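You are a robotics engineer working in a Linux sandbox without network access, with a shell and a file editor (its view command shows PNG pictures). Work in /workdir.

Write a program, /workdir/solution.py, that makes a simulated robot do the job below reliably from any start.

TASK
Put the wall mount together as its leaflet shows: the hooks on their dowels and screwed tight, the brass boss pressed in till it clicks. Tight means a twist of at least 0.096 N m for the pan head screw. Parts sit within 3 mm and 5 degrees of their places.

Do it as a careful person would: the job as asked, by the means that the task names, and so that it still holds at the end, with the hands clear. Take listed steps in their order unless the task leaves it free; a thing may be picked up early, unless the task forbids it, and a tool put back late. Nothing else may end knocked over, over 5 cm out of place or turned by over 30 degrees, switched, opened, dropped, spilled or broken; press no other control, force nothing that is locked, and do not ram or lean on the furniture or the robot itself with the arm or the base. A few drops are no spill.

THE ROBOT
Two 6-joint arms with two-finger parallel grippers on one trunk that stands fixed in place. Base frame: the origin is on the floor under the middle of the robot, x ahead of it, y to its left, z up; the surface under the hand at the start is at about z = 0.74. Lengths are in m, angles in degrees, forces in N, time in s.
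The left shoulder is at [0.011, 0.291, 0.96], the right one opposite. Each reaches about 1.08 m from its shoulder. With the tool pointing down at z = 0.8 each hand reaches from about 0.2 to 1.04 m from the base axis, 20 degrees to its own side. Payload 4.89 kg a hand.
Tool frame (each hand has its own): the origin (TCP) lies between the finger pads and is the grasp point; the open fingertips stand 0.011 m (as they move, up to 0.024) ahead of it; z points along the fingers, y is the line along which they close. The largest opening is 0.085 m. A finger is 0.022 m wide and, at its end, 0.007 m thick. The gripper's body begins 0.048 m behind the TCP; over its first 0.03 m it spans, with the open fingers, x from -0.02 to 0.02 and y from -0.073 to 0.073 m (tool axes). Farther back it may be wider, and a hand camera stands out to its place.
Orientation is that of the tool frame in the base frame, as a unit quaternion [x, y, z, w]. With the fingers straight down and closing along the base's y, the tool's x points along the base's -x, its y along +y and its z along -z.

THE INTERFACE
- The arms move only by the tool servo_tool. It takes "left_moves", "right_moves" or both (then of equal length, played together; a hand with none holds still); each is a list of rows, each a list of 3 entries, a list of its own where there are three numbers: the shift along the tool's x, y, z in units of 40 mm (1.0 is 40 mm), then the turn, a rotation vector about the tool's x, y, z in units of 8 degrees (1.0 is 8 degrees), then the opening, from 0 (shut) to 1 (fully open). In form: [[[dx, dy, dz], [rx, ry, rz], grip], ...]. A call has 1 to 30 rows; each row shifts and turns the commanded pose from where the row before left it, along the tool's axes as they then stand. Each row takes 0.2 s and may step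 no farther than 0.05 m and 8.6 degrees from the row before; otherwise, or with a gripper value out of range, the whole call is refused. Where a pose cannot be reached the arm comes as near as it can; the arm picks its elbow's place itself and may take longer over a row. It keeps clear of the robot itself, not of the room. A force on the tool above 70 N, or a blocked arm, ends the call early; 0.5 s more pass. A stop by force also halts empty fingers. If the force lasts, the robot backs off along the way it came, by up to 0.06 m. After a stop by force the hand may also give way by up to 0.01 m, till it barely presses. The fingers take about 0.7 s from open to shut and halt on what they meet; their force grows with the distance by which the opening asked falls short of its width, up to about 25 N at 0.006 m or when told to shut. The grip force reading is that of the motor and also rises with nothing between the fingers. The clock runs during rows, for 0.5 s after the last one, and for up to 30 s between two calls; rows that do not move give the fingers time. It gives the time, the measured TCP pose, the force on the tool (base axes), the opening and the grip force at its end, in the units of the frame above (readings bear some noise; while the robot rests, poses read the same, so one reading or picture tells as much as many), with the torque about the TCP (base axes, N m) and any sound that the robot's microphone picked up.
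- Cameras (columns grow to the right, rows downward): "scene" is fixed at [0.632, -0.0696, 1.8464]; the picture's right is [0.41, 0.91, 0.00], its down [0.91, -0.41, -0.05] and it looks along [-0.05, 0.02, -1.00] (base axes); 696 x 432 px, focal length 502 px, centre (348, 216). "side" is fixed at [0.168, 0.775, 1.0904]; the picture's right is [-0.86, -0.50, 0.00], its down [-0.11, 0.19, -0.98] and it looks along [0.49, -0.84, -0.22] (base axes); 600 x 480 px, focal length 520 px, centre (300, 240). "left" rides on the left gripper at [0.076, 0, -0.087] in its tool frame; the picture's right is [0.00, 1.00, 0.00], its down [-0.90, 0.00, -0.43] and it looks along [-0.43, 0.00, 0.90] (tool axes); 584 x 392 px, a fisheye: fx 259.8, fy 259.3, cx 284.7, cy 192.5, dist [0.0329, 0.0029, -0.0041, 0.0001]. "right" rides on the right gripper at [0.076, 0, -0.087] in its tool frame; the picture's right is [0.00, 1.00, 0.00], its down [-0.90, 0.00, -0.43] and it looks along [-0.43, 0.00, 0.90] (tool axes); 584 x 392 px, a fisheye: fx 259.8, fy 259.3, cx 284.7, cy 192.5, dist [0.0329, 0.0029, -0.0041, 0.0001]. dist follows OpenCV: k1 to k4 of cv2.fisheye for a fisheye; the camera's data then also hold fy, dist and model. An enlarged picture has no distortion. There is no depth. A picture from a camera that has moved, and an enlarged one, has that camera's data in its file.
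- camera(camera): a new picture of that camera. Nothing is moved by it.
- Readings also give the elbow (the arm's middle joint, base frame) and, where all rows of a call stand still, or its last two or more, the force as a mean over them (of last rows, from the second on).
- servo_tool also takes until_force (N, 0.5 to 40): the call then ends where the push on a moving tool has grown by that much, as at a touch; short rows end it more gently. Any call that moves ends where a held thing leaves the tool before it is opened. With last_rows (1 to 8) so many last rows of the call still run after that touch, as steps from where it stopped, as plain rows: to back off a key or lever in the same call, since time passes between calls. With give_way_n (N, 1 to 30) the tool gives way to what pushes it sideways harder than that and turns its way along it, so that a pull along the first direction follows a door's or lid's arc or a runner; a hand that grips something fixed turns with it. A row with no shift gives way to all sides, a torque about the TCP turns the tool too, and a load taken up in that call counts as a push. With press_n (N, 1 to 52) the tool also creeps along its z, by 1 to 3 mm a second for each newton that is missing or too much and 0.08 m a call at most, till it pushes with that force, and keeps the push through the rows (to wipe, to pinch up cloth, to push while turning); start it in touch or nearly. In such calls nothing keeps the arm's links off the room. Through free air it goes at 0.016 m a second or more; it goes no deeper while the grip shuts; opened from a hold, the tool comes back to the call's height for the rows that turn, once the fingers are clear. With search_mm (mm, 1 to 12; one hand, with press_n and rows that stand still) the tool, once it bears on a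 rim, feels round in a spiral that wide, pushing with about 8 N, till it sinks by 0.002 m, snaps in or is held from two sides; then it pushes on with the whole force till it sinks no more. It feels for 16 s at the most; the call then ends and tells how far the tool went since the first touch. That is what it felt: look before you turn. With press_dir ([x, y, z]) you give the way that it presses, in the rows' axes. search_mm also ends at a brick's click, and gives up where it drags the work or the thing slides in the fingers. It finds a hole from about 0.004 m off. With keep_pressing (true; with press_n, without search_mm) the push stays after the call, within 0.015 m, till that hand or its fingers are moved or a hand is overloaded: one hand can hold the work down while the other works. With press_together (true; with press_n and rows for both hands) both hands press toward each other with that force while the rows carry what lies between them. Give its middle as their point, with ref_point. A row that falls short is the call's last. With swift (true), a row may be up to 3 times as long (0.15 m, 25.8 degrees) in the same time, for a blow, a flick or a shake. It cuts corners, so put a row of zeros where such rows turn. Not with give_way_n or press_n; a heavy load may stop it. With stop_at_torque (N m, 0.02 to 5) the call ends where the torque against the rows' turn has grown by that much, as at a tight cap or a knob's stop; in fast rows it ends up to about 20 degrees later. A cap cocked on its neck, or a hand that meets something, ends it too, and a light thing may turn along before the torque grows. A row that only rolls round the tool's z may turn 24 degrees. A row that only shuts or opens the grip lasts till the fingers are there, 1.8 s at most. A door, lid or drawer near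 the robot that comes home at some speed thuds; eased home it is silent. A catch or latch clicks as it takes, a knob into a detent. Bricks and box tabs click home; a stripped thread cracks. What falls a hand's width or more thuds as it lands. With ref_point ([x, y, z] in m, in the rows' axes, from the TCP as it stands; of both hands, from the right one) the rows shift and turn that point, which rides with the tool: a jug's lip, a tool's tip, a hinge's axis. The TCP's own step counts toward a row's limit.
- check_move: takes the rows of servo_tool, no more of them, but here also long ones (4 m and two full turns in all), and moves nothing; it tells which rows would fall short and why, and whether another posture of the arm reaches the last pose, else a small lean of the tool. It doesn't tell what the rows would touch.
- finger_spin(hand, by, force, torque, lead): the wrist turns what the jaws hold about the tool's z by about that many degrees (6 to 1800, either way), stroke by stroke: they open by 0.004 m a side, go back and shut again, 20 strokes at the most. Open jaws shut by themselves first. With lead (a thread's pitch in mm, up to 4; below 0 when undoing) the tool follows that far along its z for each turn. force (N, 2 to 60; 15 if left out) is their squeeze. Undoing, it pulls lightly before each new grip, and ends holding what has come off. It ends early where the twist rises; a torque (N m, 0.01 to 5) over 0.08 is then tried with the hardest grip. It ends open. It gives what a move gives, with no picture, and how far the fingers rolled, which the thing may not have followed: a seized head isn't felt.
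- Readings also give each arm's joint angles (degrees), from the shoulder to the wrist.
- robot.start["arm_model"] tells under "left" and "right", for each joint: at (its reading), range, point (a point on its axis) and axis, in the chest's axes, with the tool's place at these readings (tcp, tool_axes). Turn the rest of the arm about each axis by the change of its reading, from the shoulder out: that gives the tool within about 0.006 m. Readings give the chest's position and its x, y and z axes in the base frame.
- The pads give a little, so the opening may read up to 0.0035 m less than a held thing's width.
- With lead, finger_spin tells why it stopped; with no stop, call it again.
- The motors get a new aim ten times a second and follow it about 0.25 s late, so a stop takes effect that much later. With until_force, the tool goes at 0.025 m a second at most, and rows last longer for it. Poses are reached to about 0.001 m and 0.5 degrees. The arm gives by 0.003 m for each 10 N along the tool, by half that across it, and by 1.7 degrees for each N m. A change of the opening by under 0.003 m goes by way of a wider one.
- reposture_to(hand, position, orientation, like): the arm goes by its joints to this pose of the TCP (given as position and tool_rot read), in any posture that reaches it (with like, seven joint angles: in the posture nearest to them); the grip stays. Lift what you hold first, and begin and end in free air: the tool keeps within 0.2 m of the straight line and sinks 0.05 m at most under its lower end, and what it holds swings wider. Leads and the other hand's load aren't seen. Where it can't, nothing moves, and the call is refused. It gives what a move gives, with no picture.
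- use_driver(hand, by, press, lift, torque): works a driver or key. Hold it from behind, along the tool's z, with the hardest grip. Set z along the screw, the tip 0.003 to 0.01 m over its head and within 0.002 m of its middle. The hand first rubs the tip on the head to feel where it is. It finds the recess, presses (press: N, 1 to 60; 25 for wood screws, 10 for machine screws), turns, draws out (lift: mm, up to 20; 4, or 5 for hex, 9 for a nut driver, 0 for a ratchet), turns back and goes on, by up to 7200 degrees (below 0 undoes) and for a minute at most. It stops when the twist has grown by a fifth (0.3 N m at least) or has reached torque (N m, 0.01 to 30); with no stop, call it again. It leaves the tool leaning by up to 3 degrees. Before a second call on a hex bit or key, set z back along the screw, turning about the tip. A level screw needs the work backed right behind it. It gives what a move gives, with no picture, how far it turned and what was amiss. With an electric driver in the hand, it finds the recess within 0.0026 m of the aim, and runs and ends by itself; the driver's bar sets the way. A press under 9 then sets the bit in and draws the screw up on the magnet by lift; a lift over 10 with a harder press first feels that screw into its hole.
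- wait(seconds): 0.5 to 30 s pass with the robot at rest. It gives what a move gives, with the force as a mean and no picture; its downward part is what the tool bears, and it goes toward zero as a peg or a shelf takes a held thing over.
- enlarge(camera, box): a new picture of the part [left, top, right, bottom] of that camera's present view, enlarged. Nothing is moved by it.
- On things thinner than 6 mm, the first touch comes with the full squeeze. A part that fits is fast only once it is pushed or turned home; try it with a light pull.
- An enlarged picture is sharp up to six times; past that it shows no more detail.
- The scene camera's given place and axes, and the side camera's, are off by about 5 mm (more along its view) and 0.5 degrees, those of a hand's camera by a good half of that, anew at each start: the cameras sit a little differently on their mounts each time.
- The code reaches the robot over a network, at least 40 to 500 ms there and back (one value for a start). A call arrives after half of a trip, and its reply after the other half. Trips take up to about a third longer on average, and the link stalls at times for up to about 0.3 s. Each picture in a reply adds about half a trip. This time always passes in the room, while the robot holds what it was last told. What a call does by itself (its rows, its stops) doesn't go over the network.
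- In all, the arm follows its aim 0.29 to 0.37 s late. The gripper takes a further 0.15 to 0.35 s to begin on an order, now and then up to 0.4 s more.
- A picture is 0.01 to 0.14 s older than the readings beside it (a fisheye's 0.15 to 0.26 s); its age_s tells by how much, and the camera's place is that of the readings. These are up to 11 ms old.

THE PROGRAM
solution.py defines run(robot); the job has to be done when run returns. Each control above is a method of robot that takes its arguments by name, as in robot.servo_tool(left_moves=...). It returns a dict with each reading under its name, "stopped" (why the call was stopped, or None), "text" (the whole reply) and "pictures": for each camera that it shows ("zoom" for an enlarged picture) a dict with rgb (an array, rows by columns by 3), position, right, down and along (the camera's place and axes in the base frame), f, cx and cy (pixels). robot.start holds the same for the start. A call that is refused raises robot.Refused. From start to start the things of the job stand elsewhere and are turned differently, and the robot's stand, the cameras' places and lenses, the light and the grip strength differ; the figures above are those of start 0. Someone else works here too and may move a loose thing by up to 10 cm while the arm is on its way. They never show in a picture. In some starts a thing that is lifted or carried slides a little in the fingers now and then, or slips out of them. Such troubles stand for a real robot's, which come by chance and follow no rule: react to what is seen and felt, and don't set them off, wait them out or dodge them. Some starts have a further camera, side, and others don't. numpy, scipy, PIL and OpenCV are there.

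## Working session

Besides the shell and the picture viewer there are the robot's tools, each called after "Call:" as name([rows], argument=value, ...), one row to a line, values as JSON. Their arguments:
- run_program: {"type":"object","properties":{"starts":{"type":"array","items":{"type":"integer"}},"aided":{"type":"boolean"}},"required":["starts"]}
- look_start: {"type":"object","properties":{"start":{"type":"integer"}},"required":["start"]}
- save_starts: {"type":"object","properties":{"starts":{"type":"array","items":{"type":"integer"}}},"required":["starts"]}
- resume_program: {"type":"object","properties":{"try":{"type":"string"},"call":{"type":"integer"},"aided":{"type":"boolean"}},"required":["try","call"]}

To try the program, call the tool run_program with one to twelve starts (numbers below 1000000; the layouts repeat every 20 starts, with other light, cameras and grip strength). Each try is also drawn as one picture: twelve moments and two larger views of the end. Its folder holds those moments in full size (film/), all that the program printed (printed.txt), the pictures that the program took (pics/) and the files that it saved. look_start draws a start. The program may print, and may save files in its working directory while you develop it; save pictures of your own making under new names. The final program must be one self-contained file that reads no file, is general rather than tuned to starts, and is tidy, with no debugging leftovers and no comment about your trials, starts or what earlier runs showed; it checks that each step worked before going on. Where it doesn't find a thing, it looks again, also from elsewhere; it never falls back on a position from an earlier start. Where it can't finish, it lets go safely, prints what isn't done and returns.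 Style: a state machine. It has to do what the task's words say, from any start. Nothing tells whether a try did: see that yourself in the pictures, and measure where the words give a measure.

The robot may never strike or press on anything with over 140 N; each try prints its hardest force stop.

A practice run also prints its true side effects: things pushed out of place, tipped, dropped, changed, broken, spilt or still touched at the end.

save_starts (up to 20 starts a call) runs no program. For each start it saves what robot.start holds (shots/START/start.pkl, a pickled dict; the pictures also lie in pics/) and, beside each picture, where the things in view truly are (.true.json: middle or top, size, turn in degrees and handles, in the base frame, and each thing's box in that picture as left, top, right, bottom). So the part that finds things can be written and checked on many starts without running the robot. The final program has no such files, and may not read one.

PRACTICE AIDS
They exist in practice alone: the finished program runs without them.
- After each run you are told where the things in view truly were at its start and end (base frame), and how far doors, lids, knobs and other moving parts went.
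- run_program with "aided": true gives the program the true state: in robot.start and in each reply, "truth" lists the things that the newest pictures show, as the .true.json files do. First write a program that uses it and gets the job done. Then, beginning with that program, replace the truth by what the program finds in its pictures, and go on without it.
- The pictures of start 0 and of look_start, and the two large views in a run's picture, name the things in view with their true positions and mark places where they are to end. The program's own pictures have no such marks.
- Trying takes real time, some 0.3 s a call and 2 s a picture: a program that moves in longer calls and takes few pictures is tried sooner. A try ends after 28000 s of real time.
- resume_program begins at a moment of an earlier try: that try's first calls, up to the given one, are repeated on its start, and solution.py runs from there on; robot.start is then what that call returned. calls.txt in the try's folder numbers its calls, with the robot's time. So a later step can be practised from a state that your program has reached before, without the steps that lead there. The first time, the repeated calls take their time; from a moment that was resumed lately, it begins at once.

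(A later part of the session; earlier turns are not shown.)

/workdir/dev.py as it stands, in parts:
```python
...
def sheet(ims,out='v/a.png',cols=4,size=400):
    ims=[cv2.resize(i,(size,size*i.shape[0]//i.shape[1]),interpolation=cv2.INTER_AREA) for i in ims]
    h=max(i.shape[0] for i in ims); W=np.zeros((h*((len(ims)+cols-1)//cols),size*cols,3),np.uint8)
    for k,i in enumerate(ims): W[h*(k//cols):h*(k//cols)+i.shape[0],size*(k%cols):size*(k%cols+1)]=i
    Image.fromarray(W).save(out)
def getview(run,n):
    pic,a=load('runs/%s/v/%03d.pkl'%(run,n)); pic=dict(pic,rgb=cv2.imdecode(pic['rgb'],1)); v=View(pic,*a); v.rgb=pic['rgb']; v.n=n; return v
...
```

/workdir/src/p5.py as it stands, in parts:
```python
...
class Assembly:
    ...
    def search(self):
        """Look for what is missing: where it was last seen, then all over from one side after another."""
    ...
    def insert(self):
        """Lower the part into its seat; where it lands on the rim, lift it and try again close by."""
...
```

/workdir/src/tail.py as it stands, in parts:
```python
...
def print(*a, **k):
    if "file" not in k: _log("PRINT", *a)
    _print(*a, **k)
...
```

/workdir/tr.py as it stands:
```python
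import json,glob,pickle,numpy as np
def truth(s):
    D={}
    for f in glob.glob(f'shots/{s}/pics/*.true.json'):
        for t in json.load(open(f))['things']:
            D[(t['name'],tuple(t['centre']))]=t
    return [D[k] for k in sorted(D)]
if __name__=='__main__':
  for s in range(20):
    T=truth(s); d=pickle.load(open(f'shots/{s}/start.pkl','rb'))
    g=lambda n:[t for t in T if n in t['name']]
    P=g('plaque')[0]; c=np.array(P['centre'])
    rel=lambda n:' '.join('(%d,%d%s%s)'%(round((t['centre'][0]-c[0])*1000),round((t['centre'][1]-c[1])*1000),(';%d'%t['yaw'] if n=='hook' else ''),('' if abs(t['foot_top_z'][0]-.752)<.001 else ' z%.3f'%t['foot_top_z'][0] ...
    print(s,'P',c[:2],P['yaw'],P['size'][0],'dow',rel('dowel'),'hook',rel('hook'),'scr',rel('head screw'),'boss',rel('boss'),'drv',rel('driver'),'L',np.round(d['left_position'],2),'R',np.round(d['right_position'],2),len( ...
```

```bash
cd /workdir && cat > pk.py <<'EOF'
"""pecks: where the part's foot was relative to the seen hole at each try, and whether it went in"""
import sys,glob,re,numpy as np
num=lambda s:np.array(s.replace(',',' ').split(),float)
R=[]
for run in sys.argv[2:]:
  for d in sorted(glob.glob('runs/%s_start*'%run)):
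    tool=None;on=False
    for l in open(d+'/log.txt'):
        m=re.search(r'== (\w+) (.*)',l)
        if m: on=sys.argv[1] in m[2]; state=m[1]; words=m[2]; 
        if m and state=='AIM': marks=[];best=-1
        if not on: continue
        m=re.search(r'mark \d+ \(array.*array\(\[(.*)\]',l)
        if m: marks.append(num(m[1]))
        m=re.search(r'#\d+ servo_ (\w) n\d+ (\{.*?\})? at \[(.*?)\]',l)
        if m:
            if state=='PICK' and m[2]: hand=m[1]
            if m[1]==globals().get('hand'): prev=tool; tool=num(m[3])
        f=re.search(r'fit fit_held \w+ \[.*?\] (\S+) seen \S+ at \[(.*?)\]',l)
        if f and float(f[1])>best: best=float(f[1]); off=num(f[2])-tool
        if m and state=='INSERT' and m[2] and "': 3" in m[2]:
            e=tool+off-marks[0]; e0=prev+off-marks[0]
            print(d[5:],words[-11:],hand,'marks',len(marks),'before %5.2f %5.2f'%tuple(e0[:2]),'after %5.2f %5.2f z %5.2f'%tuple(e),'STOP' if 'stopped' in l else 'in')
EOF
python3 pk.py dowel 012 013 014
```

```text
012_start12 right dowel l marks 2 before  0.59 -0.04 after  0.49  0.36 z -4.20 in
012_start12  left dowel l marks 2 before  1.45  0.52 after  0.95  0.12 z -4.39 in
012_start13 right dowel l marks 2 before  0.79 -0.49 after  0.19 -0.59 z -0.20 STOP
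012_start13 right dowel l marks 2 before  0.89  0.11 after  0.29 -0.59 z -3.90 in
012_start13  left dowel l marks 2 before  1.57  0.43 after  1.17  0.03 z -3.77 in
012_start14 right dowel l marks 2 before  0.40  0.07 after  0.20 -0.13 z -3.54 in
012_start14  left dowel l marks 2 before  1.08 -0.21 after  0.98 -0.11 z -4.27 in
012_start15 right dowel r marks 2 before  0.63 -0.42 after  0.43 -0.32 z -0.31 STOP
012_start15 right dowel r marks 2 before  0.33  0.08 after  0.63  0.18 z -3.71 in
012_start15  left dowel l marks 2 before  1.10 -0.19 after  1.10 -0.99 z  0.09 STOP
012_start15  left dowel l marks 2 before  1.10 -0.39 after  1.30 -0.79 z -3.11 in
012_start6 right dowel r marks 2 before  0.32 -0.17 after  0.42 -0.07 z -4.97 in
012_start6  left dowel l marks 2 before  1.13 -0.10 after  1.83  1.00 z -0.01 STOP
012_start6  left dowel l marks 2 before  0.93 -0.40 after  0.83  0.20 z -0.81 STOP
012_start6  left dowel l marks 2 before  1.03 -0.30 after  1.03 -0.30 z -0.51 STOP
012_start6  left dowel l marks 2 before  0.87  0.28 after  1.07  0.38 z -0.29 STOP
012_start6  left dowel l marks 2 before  0.07  0.08 after  0.47 -0.52 z -4.49 in
012_start8 right dowel l marks 2 before  0.75  0.65 after  0.85  0.35 z  0.49 STOP
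012_start8 right dowel l marks 2 before -0.05 -0.65 after  0.25 -0.25 z -4.01 in
012_start8  left dowel l marks 2 before  0.97  0.21 after  0.57 -0.89 z -0.44 STOP
012_start8  left dowel l marks 2 before  0.97 -0.09 after  1.17  0.21 z -4.74 in
012_start9 right dowel r marks 2 before  0.52 -1.12 after  0.12 -1.12 z -0.07 STOP
012_start9 right dowel r marks 2 before  0.52 -0.92 after  0.62 -1.02 z -3.97 in
012_start9  left dowel l marks 2 before  0.80  0.07 after  0.80 -0.43 z -3.87 in
013_start1 right dowel l marks 1 before  0.63  0.14 after  1.03  0.74 z -0.83 STOP
013_start1 right dowel l marks 1 before  1.03  0.64 after  1.03  0.74 z -1.03 STOP
013_start1 right dowel l marks 1 before  0.33 -0.56 after -0.57  0.34 z -0.33 STOP
013_start1 right dowel l marks 1 before -0.50  0.72 after -0.40 -0.18 z -0.52 STOP
013_start1 right dowel l marks 1 before -0.60 -0.08 after -1.20  0.22 z -0.42 STOP
013_start1 right dowel l marks 1 before -0.60  0.02 after -0.60 -0.28 z -0.22 STOP
013_start1 right dowel l marks 1 before -1.02  1.67 after -0.32  2.57 z  0.02 STOP
013_start1 right dowel l marks 1 before -0.82 -0.43 after -0.82 -0.53 z  0.22 STOP
013_start1 right dowel l marks 1 before  0.28  0.67 after  0.08  0.77 z -4.08 in
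013_start1  left dowel l marks 1 before  1.87  0.73 after  1.77  1.23 z -0.07 STOP
013_start1  left dowel l marks 1 before  1.87  1.13 after  1.77  1.43 z -0.37 STOP
013_start1  left dowel l marks 1 before  2.07  1.23 after  1.77  1.43 z -0.27 STOP
013_start1  left dowel l marks 2 before -1.00  0.03 after -1.90  0.13 z -5.00 in
013_start10 right dowel l marks 2 before  1.60 -0.97 after  1.20 -0.87 z -0.06 STOP
013_start10 right dowel l marks 2 before  0.80 -0.77 after  1.20 -0.97 z -4.06 in
013_start10  left dowel l marks 2 before  0.13 -0.16 after  0.73  0.34 z -0.60 STOP
013_start10  left dowel l marks 2 before  0.03  0.54 after -0.07  0.84 z -0.70 STOP
013_start10  left dowel l marks 2 before  0.03  0.64 after -0.07 -0.56 z  0.10 STOP
013_start10  left dowel l marks 2 before  1.38  0.99 after  0.48  0.69 z -0.23 STOP
013_start10  left dowel l marks 2 before -0.22 -0.41 after  0.38 -0.11 z -0.33 STOP
013_start10  left dowel l marks 2 before  0.98 -0.61 after  1.48 -1.31 z  0.47 STOP
013_start10  left dowel l marks 1 before  0.16  0.20 after  0.66  0.00 z -0.54 STOP
013_start10  left dowel l marks 1 before  0.26 -1.00 after  0.76 -0.40 z -0.44 STOP
013_start10  left dowel l marks 1 before  1.26  0.50 after  1.26 -0.30 z  0.16 STOP
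013_start10  left dowel l marks 2 before -1.62  0.63 after -1.02  0.23 z -0.88 STOP
013_start10  left dowel l marks 2 before -0.32 -0.47 after -0.32 -0.07 z -0.08 STOP
013_start10  left dowel l marks 2 before -0.22  0.83 after -0.72  0.83 z -4.18 in
013_start16 right dowel l marks 2 before  0.65 -0.14 after  0.35  0.66 z -5.12 in
013_start16  left dowel l marks 2 before  1.53  0.41 after  1.53  0.41 z -4.09 in
013_start17 right dowel l marks 2 before  1.47 -0.57 after  1.47 -0.47 z  0.01 STOP
013_start17 right dowel l marks 2 before  1.07 -0.47 after  1.27 -0.67 z -0.49 STOP
013_start17 right dowel l marks 2 before  1.17 -0.57 after  1.17 -0.37 z -0.39 STOP
013_start17 right dowel l marks 1 before -0.05 -0.06 after -0.65  1.14 z  0.23 STOP
013_start17 right dowel l marks 1 before -0.75 -0.76 after -1.65 -0.46 z  0.33 STOP
013_start17 right dowel l marks 1 before  0.55 -0.86 after  0.45 -0.86 z -0.17 STOP
013_start17 right dowel l marks 1 before  0.25  0.62 after  1.25 -0.48 z  0.41 STOP
013_start17 right dowel l marks 1 before  0.05 -0.18 after  0.55  0.02 z -0.59 STOP
013_start17 right dowel l marks 1 before  0.15  0.82 after  0.35  0.72 z -5.29 in
013_start17  left dowel l marks 2 before  1.50 -0.03 after -0.40  0.27 z -4.83 in
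014_start18 right dowel l marks 2 before  1.04  1.05 after  0.94  0.35 z -0.83 STOP
014_start18 right dowel l marks 2 before  0.34  0.45 after  0.84  0.45 z -0.33 STOP
014_start18 right dowel l marks 2 before  0.74  0.15 after  0.74  0.25 z -4.53 in
014_start18  left dowel l marks 2 before  0.68  0.40 after  0.58 -0.50 z -0.97 STOP
014_start18  left dowel l marks 2 before -0.02  0.40 after  0.88 -0.60 z -1.07 STOP
014_start18  left dowel l marks 2 before  0.48  0.60 after  0.38 -0.50 z -4.27 in
014_start19 right dowel l marks 2 before  1.24  0.20 after  2.04  0.30 z -0.66 STOP
014_start19 right dowel l marks 2 before  1.04 -0.20 after  1.14 -0.20 z -0.26 STOP
014_start19 right dowel l marks 2 before  0.94 -0.30 after  1.84  1.10 z -3.96 in
014_start19  left dowel l marks 2 before  1.55  0.13 after  1.15  0.13 z -0.54 STOP
014_start19  left dowel l marks 2 before  1.35  0.33 after  1.55  0.93 z -4.94 in
014_start2 right dowel l marks 2 before  0.73  0.48 after  1.13 -0.22 z -0.20 STOP
014_start2 right dowel l marks 2 before  0.83  0.48 after  1.33  0.38 z  0.30 STOP
014_start2 right dowel l marks 2 before  0.83 -0.72 after  1.13 -0.62 z -0.30 STOP
014_start2 right dowel l marks 2 before  0.46  0.75 after  0.16  0.05 z  0.07 STOP
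014_start2 right dowel l marks 2 before -0.44  0.15 after -0.24  0.05 z -3.83 in
014_start2  left dowel l marks 2 before  1.89  0.37 after  1.89  0.87 z -0.17 STOP
014_start2  left dowel l marks 2 before  1.99  0.67 after  2.29  1.07 z -0.27 STOP
014_start2  left dowel l marks 2 before  0.99 -0.03 after  1.19  0.37 z  0.33 STOP
014_start2  left dowel l marks 2 before  0.19 -0.08 after  0.39 -0.18 z  0.43 STOP
014_start2  left dowel l marks 2 before -0.01 -0.98 after -0.11 -0.98 z  0.33 STOP
014_start2  left dowel l marks 2 before  0.59 -0.58 after  0.39 -0.68 z  0.53 STOP
014_start2  left dowel l marks 2 before -1.53  0.22 after -0.93 -0.08 z -0.65 STOP
014_start2  left dowel l marks 2 before -1.23 -0.58 after -0.83 -0.58 z -0.25 STOP
014_start2  left dowel l marks 2 before -0.03 -0.18 after -0.33 -0.18 z  0.15 STOP
014_start2  left dowel l marks 2 before -0.59 -0.26 after  0.11 -0.46 z -0.66 STOP
014_start2  left dowel l marks 2 before  0.51 -0.96 after  0.61 -1.16 z  0.04 STOP
014_start2  left dowel l marks 2 before  0.21  1.04 after  0.51  0.04 z -0.06 STOP
014_start2  left dowel l marks 2 before -0.01  0.62 after -0.71 -0.38 z  0.87 STOP
014_start2  left dowel l marks 2 before -0.21  0.52 after  0.29  0.62 z -3.83 in
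014_start3 right dowel l marks 2 before  0.88 -0.15 after  0.98  0.75 z -4.49 in
014_start3  left dowel l marks 2 before  0.87 -0.97 after  0.17 -0.67 z  0.56 STOP
014_start3  left dowel l marks 2 before  0.77 -0.87 after  1.37 -0.17 z -3.84 in
```

```bash
cd /workdir && grep -n "search_mm" *.py | head; grep -l "search" runs/*/printed.txt runs/*/log.txt 2>/dev/null | head; grep -h -i "search\|felt\|spiral" runs/00*/printed.txt | cut -c1-400 | head -20
```

```text
e4.py:15:    r.still(h,5,press_n=20,search_mm=3); r.show(h,'search')
runs/005_start0/printed.txt
search 36.0 [0.7202, 0.0195, 0.7952] [-0.002, 1.0, 0.009, -0.006] F [-0.3, 1.1, 2.7] T [0.0, 0.01, -0.01] w 0.0078 24.8 stopped in row 5 (left hand): it sank and bears again, or is held from two sides; the commanded pose is now the measured one ['the left tool went since the first touch: [0.0026, -0.0021, -0.0031]', 'stopped in row 5 (left hand): it sank and bears again, or is held from two sides;
```

```bash
cd /workdir && awk '/== APPROACH put on the right hook/,0' runs/014_start18/log.txt | cut -c1-420 | grep -v "        err" | grep -v "fit refit\|fit <list" | head -90
```

```text
 177.4 == APPROACH put on the right hook
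 184.0     #119 servo_ l n21  at [ 10.9 273.7  96.5] F[-0.7 -0.1 -0.3] T[-0.03 -0.04 -0.01] w29.7 
 184.0     pic 37 left f370
 184.0     pic 38 left f675
 184.0 grasp left cost 25 lean 0 spin 0 short 0 [ 22.36 278.1   17.07]
 184.0 == PICK put on the right hook
 186.1     #122 servo_ l n2  at [ 11.1 273.2  84. ] F[ 0.7 -0.1  0.5] T[-0.02  0.    0.03] w29.7 
 187.2     #123 servo_ l n2  at [ 10.  272.7  84.1] F[0.  0.3 0.7] T[ 0.02 -0.02 -0.01] w29.7 
 188.3     #124 servo_ l n2  at [ 10.2 272.6  85.1] F[ 0.  -0.1  0.5] T[-0.02  0.03  0.01] w29.7 
 190.7     #125 servo_ l n9 {'until_force': 5} at [ 10.  272.6  48.8] F[-0.1  0.7 -0.4] T[ 0.02  0.01 -0.02] w29.7 
 192.2     #126 servo_ l n1  at [ 10.  272.6  48.8] F[-0.2 -0.1 -1. ] T[ 0.06 -0.01  0.01] w18.9 
 194.3     #127 servo_ l n7  at [ 10.5 271.6  79.5] F[-0.6  0.3 -0.3] T[ 0.02 -0.01  0.02] w18.9 
 194.3 == AIM put on the right hook
 196.9     #128 servo_ l n8  at [  7.  156.1  92.2] F[ 0.3  0.1 -0.2] T[ 0.03  0.   -0.02] w18.9 
 196.9 PRINT dev: DROP hook at [7.0, 155.0, 25.0]
 198.2     #129 servo_ l n1  at [  7.3 157.4  92.6] F[-0.3  0.5  0.9] T[0.02 0.01 0.03] w31.3 
 199.8     #130 wait l n0 {'seconds': 1} at [  7.3 157.5  92.5] F[ 0.5 -0.4 -0.3] T[0.02 0.01 0.03] w31.3 
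 201.2     #131 servo_ l n1  at [  7.3 157.5  92.5] F[-0.4  0.8  0.6] T[ 0.04 -0.01 -0.01] w19.3 
 203.8     #132 servo_ l n14  at [  2.6  29.  103. ] F[ 0.6 -0.4  0.6] T[ 0.01  0.   -0.01] w0.0 {'stopped': 'stopped in row 10 (left hand): the held thing left the tool; the commanded pose is now the measured one'}
 203.8 truth [('dowel', [4.0, 69.0, 1.0], 35.0, 0), ('hook', [9.0, 66.0, 10.0], -47.0, 90), ('dowel', [4.0, -75.0, 1.0], -127.0, 0), ('hook', [72.0, 333.0, 18.0], 93.0, 0), ('screw', [-142.0, -169.0, -4.0], 81.0, 0), ('screw', [-25.0, -395.0, -4.0], 18.0, 0), ('boss', [-170.0, 34.0, -8.0], -84.0, 0), ('plaque', [-1.0, -4.0, -9.0], -90.0, 0), ('screwdriver', [65.0, -329.0, 67.0], -90.0, 1)]
 203.8 PRINT Setback while about to put on the right hook: the left hand did not get through: stopped in row 10 (left hand): the held thing left the tool; the commanded pose is now the measured one
 203.8 == RECOVER put on the right hook
 205.3     #133 servo_ l n1  at [  2.5  29.3 102.9] F[ 0.1 -0.5 -0.6] T[ 0.   -0.01 -0.03] w30.1 
 205.3 truth [('dowel', [4.0, 69.0, 1.0], 35.0, 0), ('hook', [9.0, 66.0, 10.0], -47.0, 90), ('dowel', [4.0, -75.0, 1.0], -127.0, 0), ('hook', [72.0, 333.0, 18.0], 93.0, 0), ('screw', [-142.0, -169.0, -4.0], 81.0, 0), ('screw', [-25.0, -395.0, -4.0], 18.0, 0), ('boss', [-170.0, 34.0, -8.0], -84.0, 0), ('plaque', [-1.0, -4.0, -9.0], -90.0, 0), ('screwdriver', [65.0, -329.0, 67.0], -90.0, 1)]
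 205.3 == NEXT_STEP put on the right hook
 205.3 == SEARCH put on the right hook
 207.6     #134 servo_ l n7  at [  4.7  28.3 288.1] F[ 0.  -0.9  0.1] T[-0.01  0.02  0.02] w85.4 
 207.6     pic 39 left f560
 207.6     pic 40 left f1129
 207.6 parts [('screwdriver', [65.0, -330.0, 66.0], 0), ('hook', [71.0, 334.0, 17.0], 0), ('boss', [-170.0, 33.0, -9.0], 0), ('screw', [-141.0, -168.0, -5.0], 0), ('screw', [-26.0, -395.0, -5.0], 0), ('dowel', [4.0, -73.0, 1.0], 1), ('dowel', [5.0, 72.0, -0.0], 1), ('hook', [8.0, 65.0, 9.0], 90)]
 207.6 truth [('dowel', [4.0, 69.0, 1.0], 35.0, 0), ('hook', [9.0, 66.0, 10.0], -47.0, 90), ('dowel', [4.0, -75.0, 1.0], -127.0, 0), ('hook', [72.0, 333.0, 18.0], 93.0, 0), ('screw', [-142.0, -169.0, -4.0], 81.0, 0), ('screw', [-25.0, -395.0, -4.0], 18.0, 0), ('boss', [-170.0, 34.0, -8.0], -84.0, 0), ('screwdriver', [65.0, -329.0, 67.0], -90.0, 1), ('plaque', [-1.0, -4.0, -9.0], -90.0, 0)]
 207.6 cpu 7.5
 207.6 == NEXT_STEP put on the right hook
 207.6 == APPROACH put on the right hook
 217.7     #137 servo_ l n9  at [ 59.8 330.6  99.4] F[0.5 0.5 0. ] T[ 0.03  0.   -0.04] w29.5 
 217.7     pic 41 left f412
 217.7     pic 42 left f736
 217.7 grasp left cost 27 lean 0 spin 0 short 0 [ 71.88 333.55  17.07]
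 217.7 == PICK put on the right hook
 219.6     #140 servo_ l n2  at [ 60.2 330.4  86.8] F[ 0.1 -0.3 -0.2] T[0.   0.02 0.01] w29.5 
 221.5     #141 servo_ l n2  at [ 58.  333.9  85. ] F[ 1.6  0.3 -0.1] T[0.04 0.03 0.01] w29.5 
 223.4     #142 servo_ l n2  at [ 58.3 332.8  85.2] F[-0.6 -0.1  0.2] T[ 0.01 -0.02  0.  ] w29.5 
 225.9     #143 servo_ l n9 {'until_force': 5} at [ 57.  333.7  49.4] F[-0.2  0.3 -1. ] T[-0.01  0.01 -0.03] w29.5 
 227.3     #144 servo_ l n1  at [ 57.1 333.7  49.3] F[-0.8  0.1 -0.4] T[ 0.01  0.01 -0.01] w18.8 
 229.4     #145 servo_ l n7  at [ 58.2 334.   80.2] F[-0.2 -0.2 -1.2] T[ 0.03 -0.02  0.01] w18.8 
 229.4 == AIM put on the right hook
 232.7     #146 servo_ l n24  at [ 35.6 176.9 101.2] F[-0.3  1.7 -0.7] T[-0.09  0.02  0.01] w0.0 {'stopped': 'stopped in row 12 (left hand): the held thing left the tool; the commanded pose is now the measured one'}
 232.7 truth [('dowel', [4.0, 69.0, 1.0], 35.0, 0), ('hook', [9.0, 66.0, 10.0], 34.0, 90), ('dowel', [4.0, -75.0, 1.0], -127.0, 0), ('hook', [46.0, 243.0, 18.0], 50.0, 0), ('screw', [-142.0, -169.0, -4.0], 81.0, 0), ('screw', [-25.0, -395.0, -4.0], 18.0, 0), ('boss', [-170.0, 34.0, -8.0], -84.0, 0), ('screwdriver', [65.0, -329.0, 67.0], -90.0, 1), ('plaque', [-1.0, -4.0, -9.0], -90.0, 0)]
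 232.7 PRINT Setback while about to put on the right hook: the left hand did not get through: stopped in row 12 (left hand): the held thing left the tool; the commanded pose is now the measured one
 232.7 == RECOVER put on the right hook
 234.2     #147 servo_ l n1  at [ 35.9 176.  102.5] F[ 0.1 -0.1  0.8] T[ 0.   -0.03 -0.01] w29.9 
 234.2 truth [('dowel', [4.0, 69.0, 1.0], 35.0, 0), ('hook', [9.0, 66.0, 10.0], 34.0, 90), ('dowel', [4.0, -75.0, 1.0], -127.0, 0), ('hook', [46.0, 243.0, 18.0], 50.0, 0), ('screw', [-142.0, -169.0, -4.0], 81.0, 0), ('screw', [-25.0, -395.0, -4.0], 18.0, 0), ('boss', [-170.0, 34.0, -8.0], -84.0, 0), ('screwdriver', [65.0, -329.0, 67.0], -90.0, 1), ('plaque', [-1.0, -4.0, -9.0], -90.0, 0)]
 234.2 == NEXT_STEP put on the right hook
 234.2 == SEARCH put on the right hook
 237.7     #148 servo_ l n13  at [ 34.7 176.5 288.3] F[ 0.6 -0.5  1. ] T[-0.02  0.02  0.01] w85.4 
 237.7     pic 43 left f566
 237.7     pic 44 left f1159
 237.7 parts [('screwdriver', [65.0, -330.0, 66.0], 0), ('boss', [-170.0, 33.0, -9.0], 0), ('screw', [-141.0, -168.0, -5.0], 0), ('screw', [-26.0, -395.0, -5.0], 0), ('dowel', [4.0, -73.0, 1.0], 1), ('dowel', [5.0, 72.0, -0.0], 1), ('hook', [8.0, 65.0, 9.0], 90), ('hook', [45.0, 243.0, 17.0], 0)]
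 237.7 truth [('dowel', [4.0, 69.0, 1.0], 35.0, 0), ('hook', [9.0, 66.0, 10.0], 34.0, 90), ('dowel', [4.0, -75.0, 1.0], -127.0, 0), ('hook', [46.0, 243.0, 18.0], 50.0, 0), ('screw', [-142.0, -169.0, -4.0], 81.0, 0), ('screw', [-25.0, -395.0, -4.0], 18.0, 0), ('boss', [-170.0, 34.0, -8.0], -84.0, 0), ('screwdriver', [65.0, -329.0, 67.0], -90.0, 1), ('plaque', [-1.0, -4.0, -9.0], -90.0, 0)]
 237.7 cpu 8.3
 237.7 == NEXT_STEP put on the right hook
 237.7 == APPROACH put on the right hook
 250.4     #151 servo_ l n17  at [ 34.  251.   98.8] F[ 0.6  0.8 -0.6] T[-0.04 -0.02  0.01] w30.4 
 250.4     pic 45 left f371
 250.4     pic 46 left f679
 250.4 grasp left cost 25 lean 0 spin 0 short 0 [ 45.63 243.11  17.07]
 250.4 == PICK put on the right hook
 252.5     #154 servo_ l n2  at [ 35.4 250.8  87.3] F[-0.3 -0.2  0.6] T[-0.03  0.03  0.02] w30.4 
 253.5     #155 servo_ l n2  at [ 34.4 252.   86.3] F[ 0.4 -1.   0.2] T[ 0.02  0.01 -0.01] w30.4 
 256.0     #156 servo_ l n9 {'until_force': 5} at [ 35.2 252.   49.5] F[-0.2 -0.5 -0.6] T[-0.02  0.    0.01] w30.4 
 257.3     #157 servo_ l n1  at [ 35.2 252.   49.5] F[-1.1  0.7  0. ] T[-0.04 -0.03 -0.02] w18.6 
 259.3     #158 servo_ l n7  at [ 35.2 251.9  80.1] F[0.3 0.1 0.4] T[-0.01 -0.02  0.04] w18.6 
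 259.3 == AIM put on the right hook
 264.3     #159 servo_ l n19  at [  1.  -49.2  98.2] F[ 0.3 -0.1  0.2] T[-0.02 -0.02 -0.02] w18.6 
 264.3     pic 47 left f514
 264.3     pic 48 right f1282
 264.3       fit find DOWEL [47] 0.54 seen 1.00 at [  4.04 -75.53 -14.4 ] d [-0.25 -2.91  0.  ] dr [0. 0. 0.]
 264.3       mark 47 (array([-0.25, -2.91,  0.  ]), array([  3.7 , -75.47,  15.59]))
 264.3       fit find DOWEL [48] 0.56 seen 1.00 at [  3.91 -74.72 -14.4 ] d [-0.38 -2.1   0.  ] dr [0. 0. 0.]
 264.3       mark 48 (array([-0.38, -2.1 ,  0.  ]), array([  3.56, -74.65,  15.59]))
 264.3       fit fit_held HOOK [47, 48] 0.62 seen 0.79 at [  4.98 -49.71  29.44] d [ 2.46 -0.69 -0.47] dr [-0.33 -2.66 -0.26]
 264.3 truth [('dowel', [4.0, 69.0, 1.0], 35.0, 0), ('hook', [9.0, 66.0, 10.0], 34.0, 90), ('dowel', [4.0, -75.0, 1.0], -127.0, 0), ('hook', [-12.0, -49.0, 65.0], -90.0, 3), ('screw', [-142.0, -169.0, -4.0], 81.0, 0), ('screw', [-25.0, -395.0, -4.0], 18.0, 0), ('boss', [-170.0, 34.0, -8.0], -84.0, 0), ('plaque', [-1.0, -4.0, -9.0], -90.0, 0), ('screwdriver', [65.0, -329.0, 67.0], -90.0, 1)]
 264.3 cpu 4.5
 264.3 == INSERT put on the right hook
 269.7     #162 servo_ l n3  at [  1.6 -75.3  85.3] F[ 0.1  0.4 -0.8] T[0.   0.03 0.02] w18.6 
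 270.8     #163 servo_ l n2  at [  2.8 -75.6  86.7] F[0.8 0.2 0.6] T[ 0.02 -0.03  0.  ] w18.6 
 272.8     #164 servo_ l n7 {'until_force': 3} at [  2.1 -75.2  79.7] F[ 0.4  0.8 -0.7] T[ 0.   -0.01  0.  ] w18.6 
 275.1     #165 servo_ l n8 {'until_force': 4} at [  3.2 -74.6  70.3] F[0.2 0.  0.3] T[-0.01  0.06  0.  ] w18.6 {'stopped': 'stopped in row 8 (left hand): the force on the tool changed by as much as was asked; the commanded pose now li'}
 275.1 == RELEASE put on the right hook
 276.3     #166 servo_ l n1  at [  3.2 -74.7  70.3] F[ 0.  -0.2  0. ] T[-0.02 -0.03 -0.05] w30.0 
```

```bash
cd /workdir && awk '/DROP boss/,0' runs/014_start2/log.txt | cut -c1-520 | grep -v "        err" | grep -v "fit <list" | sed -E "s/\('(dowel|hook|screw|plaque|screwdriver)', \[[^]]*\](, [-0-9.]+)+\),? ?//g" | head -70
```

```text
 579.2 PRINT dev: DROP boss at [-21.0, -110.0, 89.0]
 580.6     #343 servo_ r n1  at [ -20.4 -109.8  120.6] F[-0.4 -0.3  0.1] T[ 0.02  0.03 -0.01] w48.3 
 582.2     #344 wait r n0 {'seconds': 1} at [ -20.4 -109.8  120.6] F[ 0.3 -0.1  0.1] T[-0.01 -0.02  0.04] w48.3 
 584.0     #345 servo_ r n1  at [ -20.4 -109.8  120.6] F[0.6 0.1 0.6] T[-0.02 -0.04 -0.02] w0.0 
 584.0 truth [('boss', [-45.0, -87.0, 19.0], -159.0, 120), ]
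 584.0 PRINT Setback while about to press in the boss: the boss has left the fingers
 584.0 == RECOVER press in the boss
 586.0     #346 servo_ r n1  at [ -20.4 -109.8  120.6] F[-0.7 -0.5  0.8] T[ 0.    0.01 -0.01] w47.8 
 586.0 truth [('boss', [-45.0, -87.0, 19.0], -159.0, 120), ]
 586.0 == NEXT_STEP press in the boss
 586.0 == SEARCH press in the boss
 588.1     #347 servo_ r n6  at [ -22.  -112.2  342.1] F[-0.7 -0.2 -0.3] T[ 0.01 -0.02 -0.01] w85.1 
 588.1     pic 84 right f563
 588.1       fit refit BOSS [84] 0.34 seen 0.75 at [-47.38 -90.51   3.29] d [1.39 1.48 0.  ] dr [-0.   -0.    9.11]
 588.1       fit refit BOSS [84] 0.27 seen 1.00 at [  -2.04 -257.4     1.23] d [1.93 0.72 0.  ] dr [ 0.    0.   -0.16]
 588.1       fit refit BOSS [84] 0.22 seen 1.00 at [140.31 -28.75 -15.41] d [-0.86  1.56  0.  ] dr [-0.    0.    0.85]
 592.6     #349 servo_ r n5  at [ -43.3 -268.8  244.9] F[-0.8  0.3 -0.5] T[0.03 0.01 0.01] w85.1 
 592.6     pic 85 right f566
 592.6       fit refit DRIVER [85] 0.64 seen 0.44 at [  63.08 -329.1   -18.37] d [-1.32  0.45  0.  ] dr [-0.41  0.56  0.  ]
 592.6       fit refit BOSS [85] 0.23 seen 0.68 at [  41.21 -346.45  -15.41] d [ 1.1  -1.41  0.  ] dr [0.   0.   3.08]
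 597.8     #351 servo_ r n9  at [ -35.6 -182.6  321.7] F[0.3 0.3 0.4] T[-0.02  0.01 -0.01] w85.1 
 597.8     pic 86 right f600
 597.8       fit refit BOSS [86] 0.44 seen 0.96 at [-45.72 -76.5    3.29] d [ 0.24 -1.    0.  ] dr [0.   0.   2.24]
 597.8       fit refit BOSS [86] 0.26 seen 0.64 at [ 13.32 -82.26   3.29] d [-0.71  1.48  0.  ] dr [-0.    0.    5.88]
 597.8       fit refit BOSS [86] 0.22 seen 0.78 at [23.62 58.76  3.29] d [0.77 0.75 0.  ] dr [ 0.    0.   -1.69]
 597.8     pic 87 right f1411
 597.8       fit refit BOSS [87] 0.38 seen 0.96 at [-45.64 -76.38   3.29] d [0.08 0.11 0.  ] dr [-0.  -0.  -0.8]
 602.4     #354 servo_ r n5  at [ -55.1 -339.2  225.6] F[ 1.1 -0.5  0.3] T[0.01 0.   0.02] w85.1 
 602.4     pic 88 right f603
 602.4       fit refit DRIVER [88] 0.72 seen 0.32 at [  63.7  -329.6   -18.37] d [-0.7  -0.05  0.  ] dr [-0.51  0.05 -0.  ]
 602.4       fit refit BOSS [88] 0.40 seen 0.89 at [-43.78 -78.8    3.29] d [-1.57  0.56  0.  ] dr [-0.  -0.  11.8]
 602.4       fit refit BOSS [88] 0.22 seen 0.63 at [ -57.68 -143.66  -15.41] d [ 2.15 -0.56  0.  ] dr [-0.   -0.   -0.79]
 602.4       fit refit BOSS [88] 0.25 seen 0.71 at [ -13.35 -184.46  -15.41] d [1.48 0.64 0.  ] dr [-0.    0.   -5.85]
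 602.4     pic 89 right f1462
 602.4       fit refit BOSS [89] 0.28 seen 1.00 at [-44.57 -77.07   3.29] d [-0.79  1.73  0.  ] dr [-0.    0.    9.09]
 610.7     #357 servo_ r n17  at [-74.1 -62.3 322.4] F[-0.8  0.  -0.3] T[0.01 0.01 0.  ] w85.1 
 610.7     pic 90 right f596
 610.7       fit refit DRIVER [90] 0.64 seen 0.47 at [  63.21 -329.06  -18.37] d [-1.19  0.49  0.  ] dr [-0.34  0.47  0.  ]
 615.0     #359 servo_ r n5  at [ -94.3 -218.   225.4] F[ 0.1  0.2 -0.3] T[ 0.   -0.02  0.04] w85.1 
 615.0     pic 91 right f599
 615.0       fit refit DRIVER [91] 0.59 seen 0.27 at [  64.14 -329.59  -18.37] d [-0.26 -0.03  0.01] dr [-0.75 -0.5   0.  ]
 615.0       fit refit BOSS [91] 0.22 seen 0.59 at [  40.82 -343.13  -15.41] d [ 3.71 -4.09  0.  ] dr [-0.    0.   10.39]
 615.0       fit refit BOSS [91] 0.23 seen 0.82 at [ 129.15 -190.53  -15.41] d [ 2.79 -1.3   0.  ] dr [-0.   -0.   -0.29]
 620.9     #361 servo_ l n13  at [-93.5 369.7 276.5] F[0.5 0.3 0.1] T[ 0.02  0.01 -0.02] w84.9 
 620.9     pic 92 left f586
 620.9       fit refit BOSS [92] 0.42 seen 0.78 at [-15.87 189.68 -15.41] d [ 0.37 -0.66  0.  ] dr [ 0.   -0.    6.61]
 620.9       fit refit BOSS [92] 0.26 seen 0.72 at [-61.02 146.51 -15.41] d [ 0.22 -1.83  0.  ] dr [ 0.    0.   10.88]
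 620.9       fit refit BOSS [92] 0.32 seen 1.00 at [120.39 195.94 -15.41] d [1.44 1.47 0.  ] dr [-0.    0.    5.45]
 620.9       fit refit BOSS [92] 0.20 seen 0.91 at [-51.44 171.49 -15.41] d [-0.15 -1.79  0.  ] dr [ 0.   -0.    6.77]
 620.9       fit refit BOSS [92] 0.29 seen 1.00 at [120.71 202.69 -15.41] d [ 1.76 -0.79  0.  ] dr [0.  0.  4.5]
 626.0     #363 servo_ l n6  at [-94.8 148.3 279.2] F[ 0.   0.7 -0.7] T[-0.03  0.01  0.  ] w84.9 
 626.0     pic 93 left f590
 626.0       fit refit BOSS [93] 0.27 seen 1.00 at [121.63 193.21 -15.41] d [-0.27 -0.26  0.  ] dr [0.   0.   2.98]
 626.0       fit refit BOSS [93] 0.26 seen 1.00 at [140.24 149.48 -15.41] d [2.59 4.2  0.  ] dr [-0.   -0.   -6.81]
 631.0     #365 servo_ r n3  at [ -92.9 -291.9  280.1] F[-0.4  0.2 -0.8] T[-0.01  0.   -0.01] w85.1 
 631.0     pic 94 right f588
 631.0       fit refit DRIVER [94] 0.65 seen 0.55 at [  63.07 -328.88  -18.37] d [-1.33  0.67  0.  ] dr [-0.27  0.57  0.  ]
 631.0       fit refit BOSS [94] 0.21 seen 0.11 at [  92.3  -352.77  -15.41] d [0.71 0.63 0.  ] dr [-0.   0.  -1.4]
 631.0       fit refit BOSS [94] 0.23 seen 0.68 at [  40.88 -346.6   -15.41] d [-0.65 -1.26  0.  ] dr [-0.    0.    2.42]
 636.2     #367 servo_ r n6  at [-94.9 -70.2 280.9] F[-0.4  0.  -0.5] T[-0.04  0.01 -0.01] w85.1 
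 636.2     pic 95 right f593
 636.2       fit refit BOSS [95] 0.23 seen 1.00 at [122.59 -26.21 -15.41] d [0.75 0.32 0.  ] dr [-0.    0.    1.38]
 636.2       fit refit BOSS [95] 0.26 seen 1.00 at [122.66 -18.73 -15.41] d [ 0.82 -1.2   0.  ] dr [ 0.   -0.   -0.29]
 636.2       fit refit BOSS [95] 0.21 seen 1.00 at [122.71  -9.58 -15.41] d [ 0.87 -1.06  0.  ] dr [ 0.   -0.   -0.49]
 642.9     #369 servo_ l n14  at [-58.5 258.7 278.2] F[-0.7  1.5  0.7] T[ 0.   -0.02 -0.01] w84.9 
 642.9     pic 96 left f593
 642.9       fit refit BOSS [96] 0.38 seen 1.00 at [ 80.21 526.25 -27.41] d [ 0.64 -1.6   0.  ] dr [ 0.   -0.   -0.43]
 642.9       fit refit BOSS [96] 0.29 seen 1.00 at [-25.55 523.76 -27.41] d [-0.32 -1.85  0.  ] dr [-0.    0.   -3.36]
 642.9       fit refit BOSS [96] 0.35 seen 1.00 at [ 40.27 529.56 -27.41] d [-0.31 -1.29  0.  ] dr [-0.   -0.   -7.34]
 642.9       fit refit BOSS [96] 0.41 seen 1.00 at [ 72.19 526.71 -27.41] d [ 1.61 -1.14  0.  ] dr [-0.    0.   -2.76]
```

```bash
cd /workdir && awk '/DROP boss/,0' runs/014_start2/log.txt | cut -c1-620 | grep -v "        err" | grep -v "fit <list" | sed -E "s/\('(dowel|hook|screw|plaque|screwdriver)', \[[^]]*\](, [-0-9.]+)+\),? ?//g" | awk '$1>643' | grep -v "BOSS.* 0\.2[0-9] \|DRIVER" | head -70
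```

```text
 648.1     #371 servo_ l n10  at [-343.7  527.3  312.5] F[-0.4  0.  -0.8] T[-0.03  0.    0.  ] w84.9 
 651.7     #372 servo_ r n14  at [-57.9  40.2 279.3] F[-0.2 -0.5  0. ] T[-0.01 -0.02  0.  ] w85.1 
 651.7     pic 97 right f592
 657.1     #374 servo_ r n11  at [ -60. -401.  278.] F[-0.6  0.5  0.1] T[0.01 0.   0.01] w85.1 
 657.1     pic 98 right f591
 661.1     #376 servo_ r n6  at [ -58.1 -179.7  280.4] F[ 0.2 -0.9  1.1] T[-0.02 -0.01  0.  ] w85.1 
 661.1     pic 99 right f593
 661.1       fit refit BOSS [99] 0.41 seen 0.96 at [-41.35 -77.87   3.29] d [-0.62  0.79  0.  ] dr [-0.    0.    3.44]
 661.1     pic 100 right f1469
 661.1       fit refit BOSS [100] 0.44 seen 0.96 at [-42.35 -77.13   3.29] d [-1.01  0.73  0.  ] dr [-0.    0.    8.12]
 661.1 parts [('boss', [-44.0, -82.0, 11.0], 35)]
 661.1 truth [('boss', [-45.0, -87.0, 19.0], -159.0, 120), ]
 661.1 cpu 36.1
 661.1 == NEXT_STEP press in the boss
 661.1 == APPROACH press in the boss
 668.6     #379 servo_ r n8  at [-46.1 -91.9  78.8] F[ 0.1  0.1 -0.5] T[ 0.02  0.   -0.01] w47.5 
 668.6     pic 101 right f356
 668.6       fit refit BOSS [101] 0.52 seen 1.00 at [-43.   -76.43   3.29] d [-0.65  0.7   0.  ] dr [-0.   -0.    3.59]
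 668.6     pic 102 right f1519
 668.6       fit refit BOSS [102] 0.38 seen 1.00 at [-42.79 -76.67   3.29] d [-0.44  0.47  0.  ] dr [-0.   -0.    1.41]
 668.6 grasp right cost 97 lean 20 spin 135 short 2 [-44.44 -82.04  11.32]
 668.6 == PICK press in the boss
 670.7     #382 servo_ r n2  at [-46.1 -90.7  60.7] F[ 0.3 -0.2  0.9] T[-0.03  0.02 -0.04] w47.5 
 671.9     #383 servo_ r n2  at [-46.1 -89.6  60.7] F[1.7 0.2 0.1] T[-0.01 -0.03 -0.01] w47.5 
 674.1     #384 servo_ r n7 {'until_force': 5} at [-47.9 -89.2  33.9] F[-0.4  0.6  0.4] T[-0.01 -0.03 -0.01] w47.5 
 675.5     #385 servo_ r n1  at [-47.4 -89.   34.6] F[ 0.3 -1.2  1. ] T[-0.01 -0.01 -0.04] w35.3 
 677.4     #386 servo_ r n5  at [-48.  -89.1  56.6] F[ 0.4  0.3 -1.1] T[0.02 0.   0.01] w35.3 
 677.4 == AIM press in the boss
 683.7     #387 servo_ r n22  at [-30.9 -26.5  49.9] F[-0.5  1.  -0.8] T[-0.02 -0.02 -0.02] w35.3 
 687.1     #388 servo_ l n11  at [-71.5 169.5 176. ] F[ 0.6 -0.2 -0.3] T[ 0.   -0.02  0.  ] w84.9 
 687.1     pic 103 right f821
 687.1     pic 104 left f1519
 687.1       mark 103 None
 687.1       mark 104 (array([-1.47,  2.95,  0.  ]), array([-14.19,   3.42,   0.33]))
 687.1       fit fit_held BOSS [103, 104] 0.41 seen 0.78 at [-33.43 -26.69  21.5 ] d [ 2.61 -5.23  4.87] dr [-20.11 -14.97  -1.04]
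 687.1 truth [('boss', [-36.0, -21.0, 35.0], 103.0, 155), ]
 687.1 cpu 3.9
 687.1 PRINT Setback while about to press in the boss: the boss has slid too far in the fingers
 687.1 == RECOVER press in the boss
 691.5     #391 servo_ r n4  at [-30.6 -27.7  69.5] F[-0.1  0.6 -0.8] T[-0.01 -0.01 -0.01] w35.3 
 691.5 truth [('boss', [-36.0, -23.0, 55.0], 103.0, 155), ]
 691.5 == NEXT_STEP press in the boss
 691.5 == SET_DOWN press in the boss
 697.1     #392 servo_ r n19  at [-139.8  -37.7   33.5] F[-0.3 -0.2 -1.7] T[ 0.01 -0.01 -0.01] w35.3 
 701.2     #393 servo_ r n19 {'until_force': 3} at [-140.3  -38.3   12.4] F[0.1 0.  1.4] T[ 0.01  0.   -0.01] w35.3 {'stopped': 'stopped in row 17 (right hand): the force on the tool changed by as much as was asked; the commanded pose now '}
 702.6     #394 servo_ r n1  at [-140.3  -38.3   12.5] F[-0.4 -0.3  0.1] T[ 0.01  0.   -0.03] w46.9 
 704.9     #395 servo_ r n7  at [-138.6  -36.4   59.3] F[-1.2  0.2 -0.6] T[0.02 0.02 0.01] w46.9 
 704.9 == NEXT_STEP press in the boss
 704.9 == SEARCH press in the boss
 708.0     #396 servo_ r n10  at [-142.3  -40.7  246.2] F[ 0.7 -0.8 -0.4] T[-0.01  0.01  0.02] w84.8 
 708.0     pic 105 right f566
 708.0       fit refit BOSS [105] 0.78 seen 1.00 at [-141.17  -37.8     1.23] d [0.68 0.72 0.  ] dr [ 0.    0.   -0.13]
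 708.0     pic 106 right f1369
 708.0       fit refit BOSS [106] 0.67 seen 1.00 at [-141.33  -38.19    1.23] d [-0.16 -0.39  0.  ] dr [ 0.    0.   -1.23]
 708.0 parts [('boss', [-141.0, -38.0, -9.0], 180)]
 708.0 truth [('boss', [-140.0, -38.0, -8.0], -137.0, 180), ]
 708.0 == NEXT_STEP press in the boss
 708.0 cpu 226.8
 708.0 PRINT Setback while about to press in the boss: no grasp takes the boss to its place
 708.0 == RECOVER press in the boss
 708.0 truth [('boss', [-140.0, -38.0, -8.0], -137.0, 180), ]
 708.0 == NEXT_STEP press in the boss
 708.0 cpu 185.5
 708.0 PRINT Setback while about to press in the boss: no grasp takes the boss to its place
 708.0 == RECOVER press in the boss
 708.0 truth [('boss', [-140.0, -38.0, -8.0], -137.0, 180), ]
 708.0 == NEXT_STEP press in the boss
 708.0 cpu 215.4
 708.0 PRINT Setback while about to press in the boss: no grasp takes the boss to its place
 708.0 == RECOVER press in the boss
```

```bash
cd /workdir && for r in 014_start3 013_start1 013_start10 013_start16; do grep -A8 "== AIM press in" runs/$r/log.txt | grep -E "mark" | cut -c1-100; done; grep -h "mark.*None" runs/013_start1/log.txt runs/013_start17/log.txt
```

```text
 451.4       mark 75 None
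 451.4       mark 76 None
 502.6       mark 80 None
 502.6       mark 81 (array([0.1 , 0.02, 0.  ]), array([-12.92,   0.34,   0.17]))
 826.8       mark 87 (array([-1.39,  0.6 ,  0.  ]), array([-12.83,   0.44,   0.27]))
 826.8       mark 88 None
 739.1       mark 83 (array([ 0.39, -1.99,  0.  ]), array([-12.21,  -2.17,  -0.07]))
 739.1       mark 84 None
  77.8       mark 23 None
 102.4       mark 25 None
 130.0       mark 27 None
 170.7       mark 33 None
 826.8       mark 88 None
 130.8       mark 26 None
 162.2       mark 27 None
```

```bash
cd /workdir && cat > /tmp/s.py <<'EOF'
import sys; sys.path.insert(0,'/workdir')
from dev import *
L=[('014_start3',75),('014_start3',76),('014_start3',80),('013_start1',88),('013_start16',84),('013_start1',23),('013_start1',33),('013_start17',26)]
sheet([getview(r,n).rgb for r,n in L],cols=4,size=400)
EOF
python3 /tmp/s.py
```

```text
(no output)
```

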